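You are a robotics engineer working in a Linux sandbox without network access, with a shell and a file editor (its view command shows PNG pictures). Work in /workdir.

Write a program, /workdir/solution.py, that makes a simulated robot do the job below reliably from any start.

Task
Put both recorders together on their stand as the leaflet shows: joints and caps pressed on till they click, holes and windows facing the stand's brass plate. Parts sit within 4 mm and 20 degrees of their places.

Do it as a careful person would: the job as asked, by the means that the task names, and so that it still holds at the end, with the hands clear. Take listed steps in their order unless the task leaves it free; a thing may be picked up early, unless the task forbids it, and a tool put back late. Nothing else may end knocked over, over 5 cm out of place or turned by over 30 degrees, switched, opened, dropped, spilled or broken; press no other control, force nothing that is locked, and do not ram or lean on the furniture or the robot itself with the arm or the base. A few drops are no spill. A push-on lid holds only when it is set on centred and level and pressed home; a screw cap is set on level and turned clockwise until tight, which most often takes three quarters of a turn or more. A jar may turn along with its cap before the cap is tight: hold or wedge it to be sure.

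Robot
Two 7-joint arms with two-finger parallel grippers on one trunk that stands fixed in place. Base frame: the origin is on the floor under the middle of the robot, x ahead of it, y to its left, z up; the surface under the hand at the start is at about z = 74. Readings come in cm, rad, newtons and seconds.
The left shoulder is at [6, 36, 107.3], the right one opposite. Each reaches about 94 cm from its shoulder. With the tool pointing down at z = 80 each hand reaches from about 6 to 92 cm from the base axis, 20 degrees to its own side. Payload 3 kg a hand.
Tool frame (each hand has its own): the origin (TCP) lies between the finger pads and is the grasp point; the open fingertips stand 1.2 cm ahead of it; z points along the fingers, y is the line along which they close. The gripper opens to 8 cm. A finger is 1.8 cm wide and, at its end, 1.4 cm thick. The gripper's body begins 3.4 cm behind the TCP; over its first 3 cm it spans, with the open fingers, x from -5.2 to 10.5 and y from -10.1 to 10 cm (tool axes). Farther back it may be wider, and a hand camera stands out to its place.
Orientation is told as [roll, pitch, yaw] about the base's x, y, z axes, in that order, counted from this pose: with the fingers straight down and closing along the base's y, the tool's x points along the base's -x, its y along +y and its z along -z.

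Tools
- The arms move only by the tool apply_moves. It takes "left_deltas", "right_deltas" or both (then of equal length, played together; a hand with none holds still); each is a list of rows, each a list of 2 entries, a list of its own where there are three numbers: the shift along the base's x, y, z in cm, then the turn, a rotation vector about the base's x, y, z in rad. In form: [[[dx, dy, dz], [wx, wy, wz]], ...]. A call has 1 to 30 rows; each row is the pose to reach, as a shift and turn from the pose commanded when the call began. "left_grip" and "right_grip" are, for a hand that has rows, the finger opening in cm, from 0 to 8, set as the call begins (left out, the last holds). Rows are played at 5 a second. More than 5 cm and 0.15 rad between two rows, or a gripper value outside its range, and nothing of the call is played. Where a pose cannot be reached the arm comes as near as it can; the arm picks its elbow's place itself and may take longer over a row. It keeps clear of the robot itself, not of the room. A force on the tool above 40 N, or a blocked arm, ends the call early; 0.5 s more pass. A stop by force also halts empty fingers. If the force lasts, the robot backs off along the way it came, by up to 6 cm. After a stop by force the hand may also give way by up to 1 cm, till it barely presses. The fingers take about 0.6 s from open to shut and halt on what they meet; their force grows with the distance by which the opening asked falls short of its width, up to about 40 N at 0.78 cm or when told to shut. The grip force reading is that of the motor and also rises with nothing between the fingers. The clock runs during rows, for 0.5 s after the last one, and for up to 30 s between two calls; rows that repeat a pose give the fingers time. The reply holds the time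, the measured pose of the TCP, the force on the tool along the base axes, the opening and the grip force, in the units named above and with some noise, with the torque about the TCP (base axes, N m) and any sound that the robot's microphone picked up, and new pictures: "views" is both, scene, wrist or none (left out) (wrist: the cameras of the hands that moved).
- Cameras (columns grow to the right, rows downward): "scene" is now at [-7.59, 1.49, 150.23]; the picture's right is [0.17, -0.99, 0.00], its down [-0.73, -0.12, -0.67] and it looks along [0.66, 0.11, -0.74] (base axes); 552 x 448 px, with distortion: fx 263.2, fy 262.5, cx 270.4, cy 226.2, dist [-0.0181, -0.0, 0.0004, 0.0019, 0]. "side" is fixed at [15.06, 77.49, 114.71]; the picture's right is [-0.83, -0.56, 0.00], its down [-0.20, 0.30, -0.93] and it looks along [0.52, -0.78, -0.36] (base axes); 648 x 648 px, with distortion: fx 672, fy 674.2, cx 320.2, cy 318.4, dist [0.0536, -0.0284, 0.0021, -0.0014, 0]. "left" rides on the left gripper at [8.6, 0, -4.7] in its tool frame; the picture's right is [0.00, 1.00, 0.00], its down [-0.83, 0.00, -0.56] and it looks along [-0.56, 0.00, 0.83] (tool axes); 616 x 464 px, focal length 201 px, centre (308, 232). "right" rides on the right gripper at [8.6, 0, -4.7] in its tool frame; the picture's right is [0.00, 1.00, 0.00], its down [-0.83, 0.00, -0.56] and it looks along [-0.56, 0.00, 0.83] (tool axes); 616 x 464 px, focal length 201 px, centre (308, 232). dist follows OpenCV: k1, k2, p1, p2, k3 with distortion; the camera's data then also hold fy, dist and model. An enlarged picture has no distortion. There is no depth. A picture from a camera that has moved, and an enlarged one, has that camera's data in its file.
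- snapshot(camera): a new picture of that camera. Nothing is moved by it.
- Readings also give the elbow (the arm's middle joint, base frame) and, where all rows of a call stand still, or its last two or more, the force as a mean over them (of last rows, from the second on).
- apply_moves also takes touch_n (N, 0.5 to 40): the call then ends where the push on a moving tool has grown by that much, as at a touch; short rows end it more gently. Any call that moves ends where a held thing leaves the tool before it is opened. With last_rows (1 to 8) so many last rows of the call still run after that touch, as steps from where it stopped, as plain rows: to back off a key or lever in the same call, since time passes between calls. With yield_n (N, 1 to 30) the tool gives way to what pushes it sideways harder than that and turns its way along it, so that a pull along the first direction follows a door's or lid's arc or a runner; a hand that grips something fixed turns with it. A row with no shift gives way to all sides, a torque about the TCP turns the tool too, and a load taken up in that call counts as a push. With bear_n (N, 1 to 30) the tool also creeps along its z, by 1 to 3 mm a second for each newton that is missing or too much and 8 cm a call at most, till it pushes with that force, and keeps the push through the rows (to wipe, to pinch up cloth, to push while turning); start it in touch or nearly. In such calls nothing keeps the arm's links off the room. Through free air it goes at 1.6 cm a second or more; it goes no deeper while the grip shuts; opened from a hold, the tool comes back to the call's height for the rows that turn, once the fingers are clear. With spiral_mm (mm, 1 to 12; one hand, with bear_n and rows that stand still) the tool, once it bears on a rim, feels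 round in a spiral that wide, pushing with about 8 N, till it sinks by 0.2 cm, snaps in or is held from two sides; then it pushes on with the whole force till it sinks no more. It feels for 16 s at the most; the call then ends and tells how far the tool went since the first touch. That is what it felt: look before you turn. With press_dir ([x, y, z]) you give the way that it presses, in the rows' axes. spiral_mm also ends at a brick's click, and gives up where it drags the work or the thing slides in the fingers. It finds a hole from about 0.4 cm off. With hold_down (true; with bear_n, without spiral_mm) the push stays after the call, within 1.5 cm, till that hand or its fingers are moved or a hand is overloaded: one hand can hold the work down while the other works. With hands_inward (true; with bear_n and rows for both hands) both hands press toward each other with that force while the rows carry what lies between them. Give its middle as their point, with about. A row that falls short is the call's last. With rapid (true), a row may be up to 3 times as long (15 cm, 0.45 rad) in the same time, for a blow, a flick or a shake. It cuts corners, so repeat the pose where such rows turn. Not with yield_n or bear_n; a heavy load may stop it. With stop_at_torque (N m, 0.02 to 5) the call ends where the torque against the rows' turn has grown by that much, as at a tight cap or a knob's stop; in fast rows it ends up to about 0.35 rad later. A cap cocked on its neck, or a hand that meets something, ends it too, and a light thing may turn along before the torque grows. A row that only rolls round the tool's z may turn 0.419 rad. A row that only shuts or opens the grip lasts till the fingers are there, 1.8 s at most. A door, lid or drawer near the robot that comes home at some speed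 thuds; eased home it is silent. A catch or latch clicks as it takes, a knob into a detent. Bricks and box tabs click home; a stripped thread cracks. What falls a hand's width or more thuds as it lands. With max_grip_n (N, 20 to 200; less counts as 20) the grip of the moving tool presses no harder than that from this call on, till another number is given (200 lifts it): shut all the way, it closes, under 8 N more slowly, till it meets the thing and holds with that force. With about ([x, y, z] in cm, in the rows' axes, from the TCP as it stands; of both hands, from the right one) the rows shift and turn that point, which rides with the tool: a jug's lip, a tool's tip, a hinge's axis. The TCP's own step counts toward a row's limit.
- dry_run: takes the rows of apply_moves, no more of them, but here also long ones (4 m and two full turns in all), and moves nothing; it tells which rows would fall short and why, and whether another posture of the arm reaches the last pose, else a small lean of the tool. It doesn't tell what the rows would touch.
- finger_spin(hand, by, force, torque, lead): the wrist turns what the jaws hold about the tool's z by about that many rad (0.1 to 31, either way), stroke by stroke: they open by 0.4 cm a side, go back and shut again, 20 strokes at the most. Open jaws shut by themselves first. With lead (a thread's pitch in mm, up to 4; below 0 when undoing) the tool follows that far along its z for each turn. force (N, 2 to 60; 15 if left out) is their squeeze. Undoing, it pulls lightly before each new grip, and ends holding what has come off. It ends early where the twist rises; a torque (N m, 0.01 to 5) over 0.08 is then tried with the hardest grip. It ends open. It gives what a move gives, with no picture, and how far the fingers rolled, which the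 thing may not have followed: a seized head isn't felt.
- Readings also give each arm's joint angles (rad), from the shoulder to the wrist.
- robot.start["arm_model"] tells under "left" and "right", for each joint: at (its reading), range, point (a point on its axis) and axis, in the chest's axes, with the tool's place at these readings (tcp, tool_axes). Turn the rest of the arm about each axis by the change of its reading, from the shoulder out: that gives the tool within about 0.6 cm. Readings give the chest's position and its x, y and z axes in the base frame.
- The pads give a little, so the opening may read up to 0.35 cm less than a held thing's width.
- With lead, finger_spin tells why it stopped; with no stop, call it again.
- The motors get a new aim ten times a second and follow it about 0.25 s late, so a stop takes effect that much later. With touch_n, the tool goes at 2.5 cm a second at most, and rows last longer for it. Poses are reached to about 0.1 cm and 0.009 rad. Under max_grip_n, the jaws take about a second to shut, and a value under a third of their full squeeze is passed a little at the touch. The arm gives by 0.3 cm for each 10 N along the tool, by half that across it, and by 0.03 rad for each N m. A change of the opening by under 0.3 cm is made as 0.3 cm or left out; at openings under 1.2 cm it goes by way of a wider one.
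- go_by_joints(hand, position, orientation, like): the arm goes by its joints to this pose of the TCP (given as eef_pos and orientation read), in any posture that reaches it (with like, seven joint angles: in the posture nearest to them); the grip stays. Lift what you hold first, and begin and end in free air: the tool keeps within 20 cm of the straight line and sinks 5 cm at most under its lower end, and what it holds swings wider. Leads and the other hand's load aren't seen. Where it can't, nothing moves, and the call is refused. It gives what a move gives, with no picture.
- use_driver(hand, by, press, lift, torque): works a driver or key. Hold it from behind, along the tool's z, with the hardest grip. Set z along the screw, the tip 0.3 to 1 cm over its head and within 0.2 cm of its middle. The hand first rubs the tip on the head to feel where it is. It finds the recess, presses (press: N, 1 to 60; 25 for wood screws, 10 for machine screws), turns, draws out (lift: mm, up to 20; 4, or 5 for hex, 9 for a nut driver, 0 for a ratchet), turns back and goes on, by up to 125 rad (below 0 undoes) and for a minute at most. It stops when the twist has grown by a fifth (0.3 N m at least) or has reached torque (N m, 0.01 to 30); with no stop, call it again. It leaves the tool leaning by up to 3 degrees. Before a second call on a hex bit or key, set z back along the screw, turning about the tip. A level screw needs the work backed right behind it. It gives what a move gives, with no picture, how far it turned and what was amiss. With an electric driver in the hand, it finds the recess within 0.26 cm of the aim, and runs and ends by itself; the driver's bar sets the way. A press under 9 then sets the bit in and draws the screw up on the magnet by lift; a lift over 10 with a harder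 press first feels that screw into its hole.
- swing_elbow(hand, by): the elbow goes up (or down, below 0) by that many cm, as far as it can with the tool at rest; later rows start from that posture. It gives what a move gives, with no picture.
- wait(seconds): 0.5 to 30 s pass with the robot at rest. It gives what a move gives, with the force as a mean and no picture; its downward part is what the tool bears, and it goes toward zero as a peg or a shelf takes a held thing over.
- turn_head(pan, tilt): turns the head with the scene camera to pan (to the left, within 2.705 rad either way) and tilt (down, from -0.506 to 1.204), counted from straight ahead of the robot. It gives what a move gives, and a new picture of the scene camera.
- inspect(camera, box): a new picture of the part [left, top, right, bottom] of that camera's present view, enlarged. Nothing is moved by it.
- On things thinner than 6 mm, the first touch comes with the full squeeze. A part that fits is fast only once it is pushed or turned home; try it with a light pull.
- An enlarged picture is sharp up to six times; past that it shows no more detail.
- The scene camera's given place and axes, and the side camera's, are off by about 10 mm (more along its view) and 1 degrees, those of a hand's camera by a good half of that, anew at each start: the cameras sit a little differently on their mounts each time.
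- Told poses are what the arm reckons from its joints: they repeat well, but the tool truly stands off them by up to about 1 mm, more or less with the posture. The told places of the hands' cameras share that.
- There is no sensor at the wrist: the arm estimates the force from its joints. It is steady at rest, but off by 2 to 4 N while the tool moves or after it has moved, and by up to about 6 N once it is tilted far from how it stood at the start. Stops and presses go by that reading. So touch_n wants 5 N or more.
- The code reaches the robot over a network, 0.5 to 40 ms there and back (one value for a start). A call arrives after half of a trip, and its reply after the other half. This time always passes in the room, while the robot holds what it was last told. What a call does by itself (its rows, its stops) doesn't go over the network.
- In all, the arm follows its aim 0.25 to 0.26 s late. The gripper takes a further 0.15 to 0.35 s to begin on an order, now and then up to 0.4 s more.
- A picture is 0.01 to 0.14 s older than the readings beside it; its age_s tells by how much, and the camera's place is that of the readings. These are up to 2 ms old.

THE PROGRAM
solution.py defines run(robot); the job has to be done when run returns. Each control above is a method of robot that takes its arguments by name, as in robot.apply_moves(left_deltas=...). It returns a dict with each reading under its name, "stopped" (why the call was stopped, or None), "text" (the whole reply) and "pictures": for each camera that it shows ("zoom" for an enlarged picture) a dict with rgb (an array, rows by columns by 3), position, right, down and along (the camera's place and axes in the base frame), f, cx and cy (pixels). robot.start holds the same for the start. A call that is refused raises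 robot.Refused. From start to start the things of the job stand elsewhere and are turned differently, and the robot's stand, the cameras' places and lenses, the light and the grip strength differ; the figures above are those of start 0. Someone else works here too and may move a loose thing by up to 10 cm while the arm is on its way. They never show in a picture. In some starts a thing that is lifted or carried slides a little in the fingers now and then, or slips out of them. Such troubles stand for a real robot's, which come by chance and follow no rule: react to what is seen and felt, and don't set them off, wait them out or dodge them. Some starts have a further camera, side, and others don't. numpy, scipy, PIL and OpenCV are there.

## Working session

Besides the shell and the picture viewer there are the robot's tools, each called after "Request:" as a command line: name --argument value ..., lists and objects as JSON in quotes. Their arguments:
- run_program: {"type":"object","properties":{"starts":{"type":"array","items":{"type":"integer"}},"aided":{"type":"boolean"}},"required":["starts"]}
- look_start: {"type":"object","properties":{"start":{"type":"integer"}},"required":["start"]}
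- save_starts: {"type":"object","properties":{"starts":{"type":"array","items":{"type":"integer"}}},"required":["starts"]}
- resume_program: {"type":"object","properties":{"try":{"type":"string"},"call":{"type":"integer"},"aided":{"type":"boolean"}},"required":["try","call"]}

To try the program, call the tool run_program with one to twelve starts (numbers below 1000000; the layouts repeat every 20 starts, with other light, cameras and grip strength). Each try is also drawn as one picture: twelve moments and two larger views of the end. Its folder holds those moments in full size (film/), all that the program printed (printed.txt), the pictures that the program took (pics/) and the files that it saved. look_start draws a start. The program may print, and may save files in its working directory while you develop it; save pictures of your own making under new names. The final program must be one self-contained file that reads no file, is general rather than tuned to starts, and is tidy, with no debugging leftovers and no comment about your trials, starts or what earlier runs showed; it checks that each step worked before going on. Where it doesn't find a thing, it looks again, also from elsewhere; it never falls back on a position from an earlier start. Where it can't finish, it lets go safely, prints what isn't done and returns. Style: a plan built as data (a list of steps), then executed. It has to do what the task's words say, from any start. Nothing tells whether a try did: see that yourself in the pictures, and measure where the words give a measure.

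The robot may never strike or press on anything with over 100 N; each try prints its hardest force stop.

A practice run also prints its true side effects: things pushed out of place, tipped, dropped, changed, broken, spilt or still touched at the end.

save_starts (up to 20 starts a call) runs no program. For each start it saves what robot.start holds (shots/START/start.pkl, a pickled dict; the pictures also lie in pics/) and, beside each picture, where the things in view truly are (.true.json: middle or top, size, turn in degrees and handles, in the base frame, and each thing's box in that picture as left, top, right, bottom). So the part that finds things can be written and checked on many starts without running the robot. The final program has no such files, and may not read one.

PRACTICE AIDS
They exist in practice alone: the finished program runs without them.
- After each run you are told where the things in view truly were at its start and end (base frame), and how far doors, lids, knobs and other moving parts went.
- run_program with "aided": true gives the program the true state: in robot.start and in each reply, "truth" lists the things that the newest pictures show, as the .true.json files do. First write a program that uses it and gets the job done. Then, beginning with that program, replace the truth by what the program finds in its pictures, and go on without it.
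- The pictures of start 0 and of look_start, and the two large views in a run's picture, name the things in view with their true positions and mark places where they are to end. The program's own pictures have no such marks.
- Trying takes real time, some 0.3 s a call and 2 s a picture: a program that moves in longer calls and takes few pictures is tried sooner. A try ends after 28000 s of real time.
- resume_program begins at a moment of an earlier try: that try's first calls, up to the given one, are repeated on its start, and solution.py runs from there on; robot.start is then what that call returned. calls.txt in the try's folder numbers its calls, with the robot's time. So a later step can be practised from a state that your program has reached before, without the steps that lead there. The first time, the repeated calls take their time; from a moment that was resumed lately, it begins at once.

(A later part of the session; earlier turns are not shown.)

View /tmp/a.png

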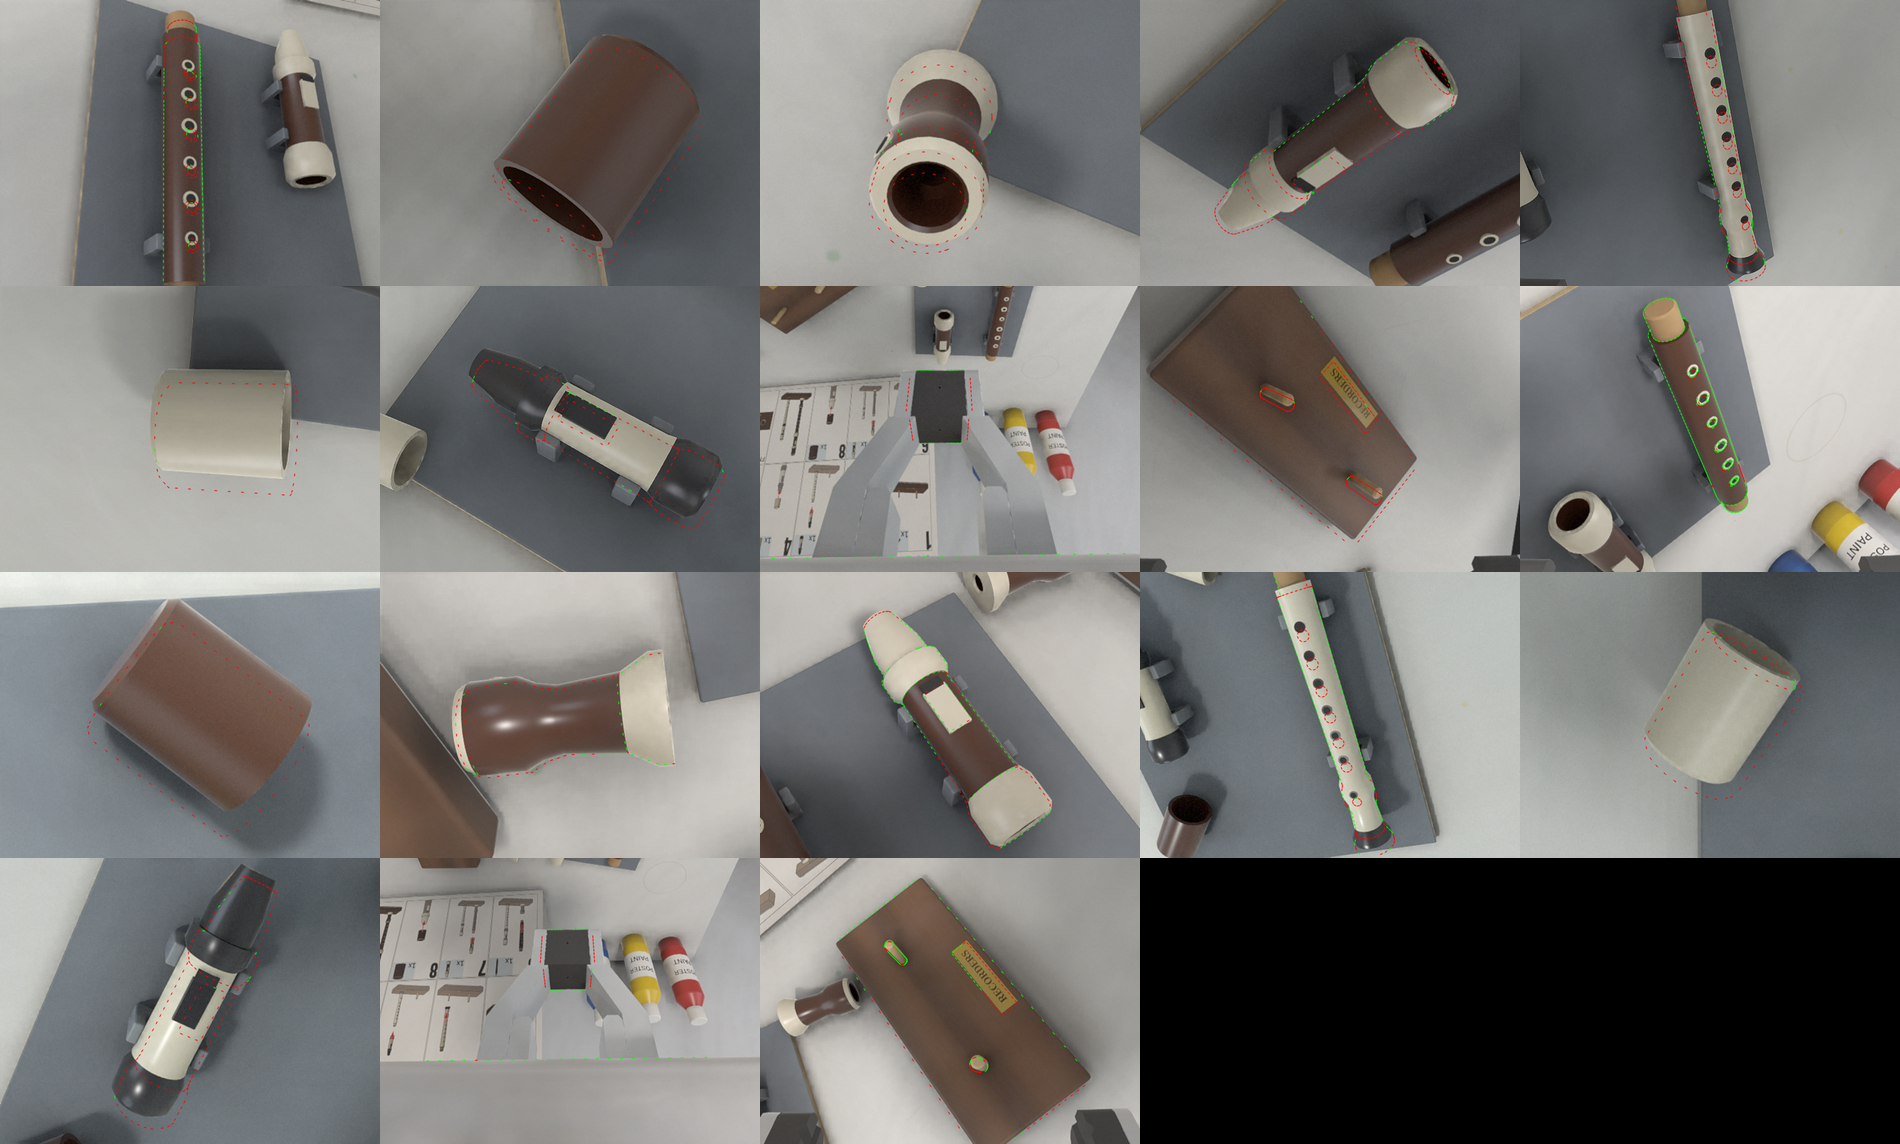

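```bash
cd /workdir; ls; ls src dev runs; wc -l src/* dev/*.py; cat src/00_head.py src/10_geometry.py
```

```text
dev
pics
runs
shots
solution.py
src
start0
truth.py
dev:
ba.py
cur.py
e1.py
e2.py
e3.py
e4.py
e5.py
e6.py
e7.py
e8.py
geo.py
home.py
lib.py
mk.sh
mont.py
rect.py
x0.py
xlib.py
xlib2.py

runs:
002_start0
003_start4
004_start0
005_start0
006_start0
007_start0
008_start0
009_start0
010_start0
011_start0
012_start0
012_start3

src:
00_head.py
10_geometry.py
20_shapes.py
30_room.py
40_vision.py
   11 src/00_head.py
  167 src/10_geometry.py
  124 src/20_shapes.py
  153 src/30_room.py
  194 src/40_vision.py
   28 dev/ba.py
   26 dev/cur.py
   32 dev/e1.py
   13 dev/e2.py
   11 dev/e3.py
    7 dev/e4.py
   19 dev/e5.py
    7 dev/e6.py
   12 dev/e7.py
   29 dev/e8.py
   51 dev/geo.py
   12 dev/home.py
   20 dev/lib.py
    9 dev/mont.py
   22 dev/rect.py
   14 dev/x0.py
   88 dev/xlib.py
   68 dev/xlib2.py
 1117 total
"""Assembles a sopranino and a descant recorder on their stand."""
import heapq
from dataclasses import dataclass, field

import cv2
import numpy as np
from numpy.linalg import inv, norm
from scipy.ndimage import gaussian_filter1d
from scipy.sparse.csgraph import dijkstra
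from scipy.spatial.distance import cdist
from scipy.spatial.transform import Rotation
# ---------------------------------------------------------------- geometry (cm, rad)

X, Y, Z = np.eye(3)
TOOL_DOWN = np.diag([-1.0, 1.0, -1.0])


def unit(v):
    v = np.asarray(v, float)
    return v / (np.linalg.norm(v, axis=-1, keepdims=True) + 1e-12)


def wrap(angle):
    return (angle + np.pi) % (2 * np.pi) - np.pi


def rot(axis, angle):
    """Rotation matrices about the x (0), y (1) or z (2) axis."""
    angle = np.asarray(angle, float)
    m = np.zeros(angle.shape + (3, 3))
    i, j = (axis + 1) % 3, (axis + 2) % 3
    m[..., axis, axis] = 1
    m[..., i, i] = m[..., j, j] = np.cos(angle)
    m[..., j, i] = np.sin(angle)
    m[..., i, j] = -m[..., j, i]
    return m


def pose(R=np.eye(3), p=(0, 0, 0)):
    R, p = np.asarray(R, float), np.asarray(p, float)
    m = np.zeros(np.broadcast_shapes(R.shape[:-2], p.shape[:-1]) + (4, 4))
    m[..., :3, :3], m[..., :3, 3], m[..., 3, 3] = R, p, 1
    return m


def shift(x=0.0, y=0.0, z=0.0):
    return pose(p=(x, y, z))


def spin(angle):
    return pose(rot(2, angle))


def twist(v):
    """The pose for a shift v[:3] and a rotation vector v[3:]."""
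    return pose(cv2.Rodrigues(np.array(v[3:6], float))[0], v[:3])


def moved(P, by):
    return pose(P[..., :3, :3], P[..., :3, 3] + by)


def frame(z, x, p=(0, 0, 0)):
    """The pose at p with the given z axis and its x axis as near to x as can be."""
    z = unit(z)
    y = unit(np.cross(z, x))
    return pose(np.stack([np.cross(y, z), y, np.broadcast_to(z, y.shape)], -1), p)


def apply(P, points):
    return np.asarray(points, float) @ np.swapaxes(P[..., :3, :3], -1, -2) + P[..., None, :3, 3]


def at(P, point):
    return P[..., :3, :3] @ np.asarray(point, float) + P[..., :3, 3]


def rotvec(R):
    return Rotation.from_matrix(R).as_rotvec()


def between(A, B, t):
    """Poses on the straight way from A to B."""
    t = np.asarray(t, float)[..., None]
    turn = Rotation.from_rotvec(t * rotvec(B[:3, :3] @ A[:3, :3].T)).as_matrix()
    return pose(turn @ A[:3, :3], A[:3, 3] + t * (B[:3, 3] - A[:3, 3]))


def angle_between(a, b):
    return np.arccos(np.clip(np.sum(unit(a) * unit(b), -1), -1, 1))


# ---------------------------------------------------------------- arm kinematics

class Kinematics:
    """One arm: joints about z and y in turn, with the lengths taken from the arm model."""

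    def __init__(self, model, chest):
        points = np.array(model["point"] + [model["tcp"]], float)
        axes = unit(model["axis"])
        for j, reading in enumerate(model["at"]):
            back = Rotation.from_rotvec(-reading * axes[j]).as_matrix()
            points[j + 1:] = (points[j + 1:] - points[j]) @ back.T + points[j]
            axes[j + 1:] = axes[j + 1:] @ back.T
        self.sense = np.sign(axes[0, 2])
        self.shoulder = points[0] + chest
        self.upper, self.fore, self.hand = ((points[b] - points[a]) * [1, 0, 1]
                                            for a, b in ((0, 3), (3, 4), (4, 7)))
        self.low, self.high = np.array(model["range"]).T

    def links(self, q):
        """Poses of the upper arm, the forearm, the wrist and the tool."""
        q, s = np.asarray(q, float), self.sense
        upper = rot(2, s * q[..., 0]) @ rot(1, q[..., 1]) @ rot(2, s * q[..., 2])
        elbow = upper @ rot(1, q[..., 3])
        fore = elbow @ rot(2, s * q[..., 4])
        wrist = fore @ rot(1, q[..., 5])
        centre = self.shoulder + upper @ self.upper + elbow @ self.fore
        return (pose(upper, self.shoulder), pose(fore, centre), pose(wrist, centre),
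                pose(wrist @ rot(2, s * q[..., 6]), centre + wrist @ self.hand))

    def tool(self, q):
        return self.links(q)[3]

    def room(self, q):
        """How far the postures are from the joints' stops and from the stretched elbow."""
        return np.minimum(np.minimum(q - self.low, self.high - q).min(-1), q[..., 3] - 0.45)

    def postures(self, P, steps=40, last=None):
        """All postures that reach the poses P, by steps of the last joint: (pose index, angles)."""
        P, s = P.reshape(-1, 4, 4), self.sense
        if last is None:
            last = np.linspace(self.low[6], self.high[6], steps + 2)[1:-1]
        index, q7 = np.repeat(np.arange(len(P)), len(last)), np.tile(last, len(P))
        wrist = P[index, :3, :3] @ rot(2, -s * q7)
        d = np.einsum("nji,nj->ni", wrist, self.shoulder - P[index, :3, 3] + wrist @ self.hand)
        a, b = norm(self.upper), norm(self.fore)
        cosine = ((d * d).sum(1) - a * a - b * b) / (2 * a * b)
        q4 = (np.arccos(np.clip(cosine, -1, 1)) + np.arctan2(self.upper[0], self.upper[2])
              - np.arctan2(self.fore[0], self.fore[2]))
        v = -(rot(1, -q4) @ self.upper) - self.fore
        ratio = v[:, 2] / np.hypot(d[:, 0], d[:, 2])
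        ok = (abs(cosine) < 1) & (abs(ratio) < 1)
        index, q7, wrist, d, q4, v, ratio = (w[ok] for w in (index, q7, wrist, d, q4, v, ratio))
        found = []
        for bend in (1, -1):
            q6 = wrap(bend * np.arccos(ratio) - np.arctan2(d[:, 0], d[:, 2]) - 1.3) + 1.3
            u = np.einsum("nij,nj->ni", rot(1, q6), d)
            q5 = wrap(np.arctan2(0, v[:, 0]) - np.arctan2(u[:, 1], u[:, 0]))
            R = wrist @ rot(1, -q6) @ rot(2, -q5) @ rot(1, -q4)
            for m in (1, -1):
                found.append(np.c_[s * np.arctan2(m * R[:, 1, 2], m * R[:, 0, 2]),
                                   m * np.arccos(np.clip(R[:, 2, 2], -1, 1)),
                                   s * np.arctan2(m * R[:, 2, 1], -m * R[:, 2, 0]), q4, s * q5, q6, q7])
        q = np.vstack(found)
        ok = self.room(q) > 0
        return np.tile(index, 4)[ok], q[ok]

    def follow(self, q, P):
        """The postures near q that reach the poses P, and whether they do."""
        q = np.array(q, float).reshape(-1, 7)
        P = np.broadcast_to(P, (len(q), 4, 4))
        for _ in range(8):
            upper, fore, wrist, tool = self.links(q)
            error = np.c_[(P[:, :3, 3] - tool[:, :3, 3]) / 30,
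                          rotvec(P[:, :3, :3] @ tool[:, :3, :3].swapaxes(1, 2))]
            if abs(error).max() < 1e-4:
                break
            s = self.sense
            axes = np.stack([np.broadcast_to(s * Z, (len(q), 3)), rot(2, s * q[:, 0])[:, :, 1],
                             s * upper[:, :3, 2], upper[:, :3, 1], s * fore[:, :3, 2],
                             fore[:, :3, 1], s * tool[:, :3, 2]], 1)
            pivots = np.stack([upper[:, :3, 3]] * 3 + [at(upper, self.upper)]
                              + [wrist[:, :3, 3]] * 2 + [tool[:, :3, 3]], 1)
            J = np.concatenate([np.cross(axes, tool[:, None, :3, 3] - pivots) / 30, axes], 2)
            step = (J @ np.linalg.solve(J.swapaxes(1, 2) @ J + 1e-4 * np.eye(6), error[..., None]))[..., 0]
            q += step / np.maximum(1, abs(step).max(1, keepdims=True) / 0.4)
        return q, abs(error).max(1) < 3e-3
```

```bash
cd /workdir; cat src/20_shapes.py src/30_room.py
```

```text
# ---------------------------------------------------------------- shapes of the things

BROWN, CREAM, BLACK, CORK, BRASS, SLATE, WOOD, PALE, HOLLOW = range(9)


class Shape:
    """A thing's looks in its own frame: cones, creases between two faces, and surface samples."""

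    def __init__(self):
        self.lathes, self.cones = [], []
        self.creases = np.zeros((0, 20))   # point, tangent, both normals, way into the first face, both colours, weight
        self.samples = np.zeros((0, 7))    # point, normal, colour
        self.marks = np.zeros((0, 7))      # the samples that tell how the thing is turned about its axis

    @staticmethod
    def _rows(*columns):
        n = max(len(c) for c in columns if np.ndim(c) == 2)
        return np.hstack([np.broadcast_to(np.atleast_1d(c), (n, np.shape(np.atleast_1d(c))[-1])) for c in columns])

    def crease(self, points, tangent, normal_a, normal_b, into_a, colour_a, colour_b, weight=1.0, mark=False):
        rows = self._rows(points, tangent, normal_a, normal_b, into_a, colour_a, colour_b, weight, mark, 0)
        self.creases = np.vstack([self.creases, rows])

    def line(self, a, b, normal_a, normal_b, into_a, colour_a, colour_b, count, **more):
        points = np.linspace(a, b, 2 * count + 1)[1::2]
        self.crease(points, unit(np.subtract(b, a)), normal_a, normal_b, into_a, colour_a, colour_b, **more)

    def sample(self, points, normal, colour, mark=False):
        rows = self._rows(points, normal, colour)
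        if mark:
            self.marks = np.vstack([self.marks, rows])
        else:
            self.samples = np.vstack([self.samples, rows])

    def lathe(self, profile, origin=(0, 0, 0)):
        """A turned solid; profile rows are (z, radius, colour of the band up to the next row)."""
        profile, origin = np.array(profile, float), np.array(origin, float)
        self.lathes.append((profile, origin))
        way = unit(np.diff(profile[:, :2], axis=0))

        def ring(count, offset=0.0):
            angle = (np.arange(count) + offset) * 2 * np.pi / count
            return np.c_[np.cos(angle), np.sin(angle), np.zeros(count)]

        for i, (dz, dr) in enumerate(way):
            (z0, r0, colour), (z1, r1, _) = profile[i], profile[i + 1]
            length = np.hypot(z1 - z0, r1 - r0)
            if dz > 0.3:
                for t in (np.arange(count := int(length / 0.3) + 1) + 0.5) / count:
                    self.cones.append((*origin, z0 + t * (z1 - z0), r0 + t * (r1 - r0), dz, dr, colour))
            for k, t in enumerate((np.arange(count := round(length / 0.7)) + 0.5) / max(count, 1)):
                out = ring(12 if dz > 0.3 else 5, k / 2)
                self.sample(origin + out * (r0 + t * (r1 - r0)) + Z * (z0 + t * (z1 - z0)), out * dz - Z * dr, colour)
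            if i and r0 > 0:
                out, (ez, er), before = ring(24, 0.5), way[i - 1], profile[i - 1, 2]
                if before != colour or ez * dr - er * dz < -0.1:
                    self.crease(origin + out * r0 + Z * z0, np.cross(Z, out), out * dz - Z * dr, out * ez - Z * er,
                                out * dr + Z * dz, colour, before)

    def hole(self, z, height, rings):
        """A finger hole on the +x side: rings are (radius, colour inside, colour outside)."""
        out = np.c_[np.zeros(8), np.cos(angle := np.arange(8) * np.pi / 4), np.sin(angle)]
        centre = np.array([height, 0, z])
        for radius, inside, outside in rings:
            self.crease(centre + radius * out, np.cross(X, out), X, X, -out, inside, outside, mark=True)
        self.sample(centre + 0.4 * rings[0][0] * out[::2], X, rings[0][1], mark=True)
        self.sample(centre + (rings[0][0] + 0.07) * out, X, rings[0][2], mark=True)

    def patch(self, centre, u, v, inside, outside, mark=False):
        """A flat rectangle with the half sides u and v; it faces along u x v."""
        centre, u, v = (np.array(w, float) for w in (centre, u, v))
        normal = unit(np.cross(u, v))
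        for a, b in ((u, v), (-u, v), (v, u), (-v, u)):
            self.line(centre + a - b, centre + a + b, normal, normal, -unit(a), inside, outside,
                      int(norm(b) / 0.2) + 1, mark=mark)
        self.sample([centre + a * u + b * v for a in (-0.7, 0, 0.7) for b in np.linspace(-0.8, 0.8, 5)],
                    normal, inside, mark)

    def slab(self, size, top, colour, weight=1.0):
        """A flat block with its top at the given height."""
        half = np.array(size) / 2
        for a, b in ((X * half, Y * half), (-X * half, Y * half), (Y * half, X * half), (-Y * half, X * half)):
            ends = a - 0.9 * b + top * Z, a + 0.9 * b + top * Z
            self.line(*ends, Z, unit(a), -unit(a), colour, colour if size[2] > 1 else CORK, 16, weight=weight)
            self.sample(np.linspace(*ends, 9) - 0.1 * a, Z, colour)
            self.sample(np.linspace(*ends, 9), unit(a), colour)

    def hidden(self, points, eye):
        """Which of the points the turned solids hide from the eye."""
        steps = np.array([0.08, 0.16, 0.3, 0.5, 0.75, 1.0, 1.4, 1.9, 2.5, 3.3, 4.5, 6, 8])
        way = points[:, None] + steps[:, None] * unit(eye - points)[:, None]
        blocked = np.zeros(len(points), bool)
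        for profile, origin in self.lathes:
            local = way - origin
            z = profile[:, 0] + np.arange(len(profile)) * 1e-6
            radius = np.interp(local[..., 2], z, profile[:, 1], left=0, right=0)
            blocked |= (np.hypot(local[..., 0], local[..., 1]) < radius - 0.025).any(1)
        return blocked

    def edges(self, eye, marks=True):
        """The edges as the eye sees them: points, tangents, ways to the known side, its colour, weights."""
        c = self.creases
        to_eye = unit(eye - c[:, :3])
        face_a, face_b = (c[:, 6:9] * to_eye).sum(1), (c[:, 9:12] * to_eye).sum(1)
        facing = np.maximum(face_a, face_b)
        convex = (c[:, 12:15] * c[:, 9:12]).sum(1) < -0.05
        outline = convex & (face_a * face_b < 0) & (facing > 0.06)
        border = (np.minimum(face_a, face_b) > np.where(c[:, 18] > 0, 0.4, 0.12)) & (c[:, 15] != c[:, 16])
        use_b = ((face_a < 0) | (c[:, 15] == HOLLOW))[:, None]
        into_b = np.cross(c[:, 9:12], np.cross(c[:, 12:15], c[:, 6:9])) * -1
        rows = [np.c_[c[:, :6], np.where(use_b, into_b, c[:, 12:15]), np.where(use_b, c[:, 16:17], c[:, 15:16]),
                      c[:, 17] * (outline | border) * (marks | (c[:, 18] == 0))]]
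        if self.cones:
            k = np.array(self.cones)
            e, (z, r, dz, dr, colour) = eye - k[:, :3], k[:, 3:].T
            cosine = (dz * r + dr * (e[:, 2] - z)) / (dz * np.hypot(e[:, 0], e[:, 1]) + 1e-9)
            for side in (1, -1):
                angle = np.arctan2(e[:, 1], e[:, 0]) + side * np.arccos(np.clip(cosine, -1, 1))
                out = np.c_[np.cos(angle), np.sin(angle), np.zeros(len(k))]
                rows.append(np.c_[k[:, :3] + out * r[:, None] + Z * z[:, None], out * dr[:, None] + Z * dz[:, None],
                                  Z * dr[:, None] - out * dz[:, None], colour, abs(cosine) < 0.9])
        rows = np.vstack(rows)
        rows[:, 10] *= ~self.hidden(rows[:, :3], eye)
        return rows
# ---------------------------------------------------------------- obstacles and paths

def grid(xs, ys, zs, radius):
    return [(x, y, z, radius) for x in xs for y in ys for z in zs]


# Balls (x, y, z, radius) that cover the links, each in the frame of its link.
LINK_BALLS = [
    np.array([(0, 0, 10, 7), (0, 0, 19, 6.5), (4, 0, 26, 6.5), (8.2, 5, 31.6, 6.7), (8.2, -5, 31.6, 6.7)]),
    np.array([(0, 0, -29, 6.5), (0, 0, -23, 6.3), (0, 3.5, -18, 5.6), (0, 7, -13, 4.8), (0, 8.5, -7, 5),
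              (0, 8, 0, 5.8), (0, 3.5, 0, 5.8)]),
    np.array([(0, -1, 0, 5.4), (-4.4, 0, 0, 5.4), (-8.8, 0, -4.5, 5), (-8.8, 0, 0, 5), (-8.8, 0, 4, 4.8)])]
HAND_BALLS = np.array(
    grid([0], np.linspace(-8.3, 8.3, 11), [-5.2], 2.0)
    + grid([-1.2, 1.2], np.linspace(-8.3, 8.3, 8), [-5.6, -8.6], 2.1)
    + grid([-1.6, 1.6], [-1.6, 1.6], [-12.3], 2.9) + grid([0], [-7, 7], [-12.5], 3.0)
    + [(9.0, 0, -5.4, 2.7), (6.2, 0, -7.6, 1.7), (4, 0, -9, 1.7)])
FINGER_BALLS = np.array(grid([-0.3, 0.3], [0.7], [0.55, -0.5], 0.72) + [(0, 1.1, -1.7, 1.15), (0, 1.5, -2.8, 1.3)])
SKIN = 4.0


def carried(P, balls):
    """The balls as they stand when their frame is at the poses P."""
    centres = apply(P, balls[:, :3])
    return np.concatenate([centres, np.broadcast_to(balls[:, 3:], centres.shape[:-1] + (1,))], -1)


def finger_balls(gap):
    one = FINGER_BALLS + [0, gap / 2, 0, 0]
    return np.vstack([one, one * [1, -1, 1, 1]])


def hand_balls(gap):
    return np.vstack([finger_balls(gap), HAND_BALLS])


def link_balls(kin, links):
    return np.concatenate([carried(P, balls * [1, kin.sense, 1, 1]) for P, balls in zip(links, LINK_BALLS)], -2)


def box(P, size):
    """An obstacle: a box about the origin of P."""
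    return P, np.array(size, float) / 2, False


def drum(P, radius, low, high):
    """An obstacle: a cylinder on the z axis of P."""
    return P @ shift(z=(low + high) / 2), np.array([radius, radius, (high - low) / 2]), True


def clearance(balls, solids, others=None):
    """For each set of balls, the least distance (up to SKIN) to the solids and the other balls."""
    flat = balls.reshape(-1, 4)
    least = np.full(len(flat), SKIN)
    lows, highs = (flat[:, :3] - flat[:, 3:] - SKIN).T.copy(), (flat[:, :3] + flat[:, 3:] + SKIN).T.copy()

    def within(low, high):
        near = np.flatnonzero(lows[2] < high[2])
        for k in (1, 0, 2):
            near = near[(lows[k, near] < high[k]) & (highs[k, near] > low[k])]
        return near

    for P, half, is_round in solids:
        span = abs(P[:3, :3]) @ half
        near = within(P[:3, 3] - span, P[:3, 3] + span)
        if len(near):
            local = abs((flat[near, :3] - P[:3, 3]) @ P[:3, :3])
            if is_round:
                local[:, :2] = np.hypot(local[:, 0], local[:, 1])[:, None] * [1, 0]
            d = local - half
            distance = norm(np.maximum(d, 0), axis=1) + np.minimum(d.max(1), 0)
            least[near] = np.minimum(least[near], distance - flat[near, 3])
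    if others is not None:
        near = within((others[:, :3] - others[:, 3:]).min(0), (others[:, :3] + others[:, 3:]).max(0))
        for part in np.array_split(near, len(near) // 20000 + 1):
            if len(part):
                distance = (cdist(flat[part, :3], others[:, :3]) - others[:, 3]).min(1)
                least[part] = np.minimum(least[part], distance - flat[part, 3])
    return least.reshape(balls.shape[:-1]).min(-1)


class Space:
    """What one arm, with its hand and load (balls in the tool frame), has to keep clear of."""

    def __init__(self, kin, load, solids, others):
        self.kin, self.load, self.solids, self.others = kin, load, solids, others
        self.post = [drum(pose(p=kin.shoulder), 11, -40, 7)]

    def at_tool(self, P):
        return clearance(carried(P, self.load), self.solids, self.others)

    def of_links(self, q):
        """Clearance of the links, which count as 1.5 cm thicker, and of the hand from its own arm."""
        links = self.kin.links(q)
        arm = link_balls(self.kin, links)
        hand = carried(links[3], self.load[::3])
        own = norm(hand[..., None, :3] - arm[..., None, :10, :3], axis=-1) - hand[..., None, 3] - arm[..., None, :10, 3]
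        return np.minimum.reduce([clearance(arm, self.solids, self.others) - 1.5, own.min((-1, -2)),
                                  clearance(np.concatenate([hand, arm[..., 9:, :]], -2), self.post)])

    def at(self, q):
        return np.minimum(self.at_tool(self.kin.tool(q)), self.of_links(q))

    def path(self, start, goal, margin=2.0):
        """Postures to pass on a free way from start to goal, or None: a lazily checked road map."""
        kin, rng = self.kin, np.random.default_rng(1)
        ends = np.array([start, goal])
        end_room = self.at(ends)

        def free(a, b):
            q = np.linspace(a, b, int(abs(b - a) @ JOINT_SWEEP / 1.5) + 3)
            away = abs(q[:, None] - ends) @ JOINT_SWEEP
            needed = np.minimum(margin, (end_room - 0.25 + 0.05 * away).min(1))
            return all((self.at(q[part]) >= needed[part]).all() for part in (slice(2, None, 5), slice(None)))

        if free(start, goal):
            return [goal]
        nodes = list(ends)
        for q in ends:
            P = kin.tool(q)
            for by in (7 * Z, 16 * Z, -8 * P[:3, 2], 10 * Z - 12 * P[:3, 2], 8 * Z - 15 * X):
                lifted, ok = kin.follow(q, moved(P, by))
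                nodes += list(lifted[ok])
        checked = {}
        for spread in (0.25, 0.5, 0.8, 1.1):
            t = rng.random((150, 1))
            drawn = start * (1 - t) + goal * t + rng.normal(0, spread, (150, 7)) - [0, 0.3, 0, 0, 0, 0, 0]
            drawn = drawn[kin.room(drawn) > 0.1]
            nodes += list(drawn[self.at(drawn) > margin][:30])
            q = np.array(nodes)
            length = norm((q[:, None] - q) * np.sqrt(JOINT_SWEEP), axis=-1) + 2.0
            length[kin.room(q) < min(0.08, kin.room(ends).min())] = 1e6
            for _ in range(60):
                for (a, b), ok in checked.items():
                    if not ok:
                        length[a, b] = length[b, a] = 1e6
                cost, before = dijkstra(length, indices=1, return_predecessors=True)
                if cost[0] >= 1e6:
                    break
                way = [0]
                while way[-1] != 1:
                    way.append(before[way[-1]])
                for edge in zip(way, way[1:]):
                    if edge not in checked:
                        checked[edge] = free(*q[list(edge)])
                    if not checked[edge]:
                        break
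                else:
                    return list(q[way[1:]])
        return None


JOINT_SWEEP = np.array([70, 70, 50, 50, 25, 28, 12.0])
```

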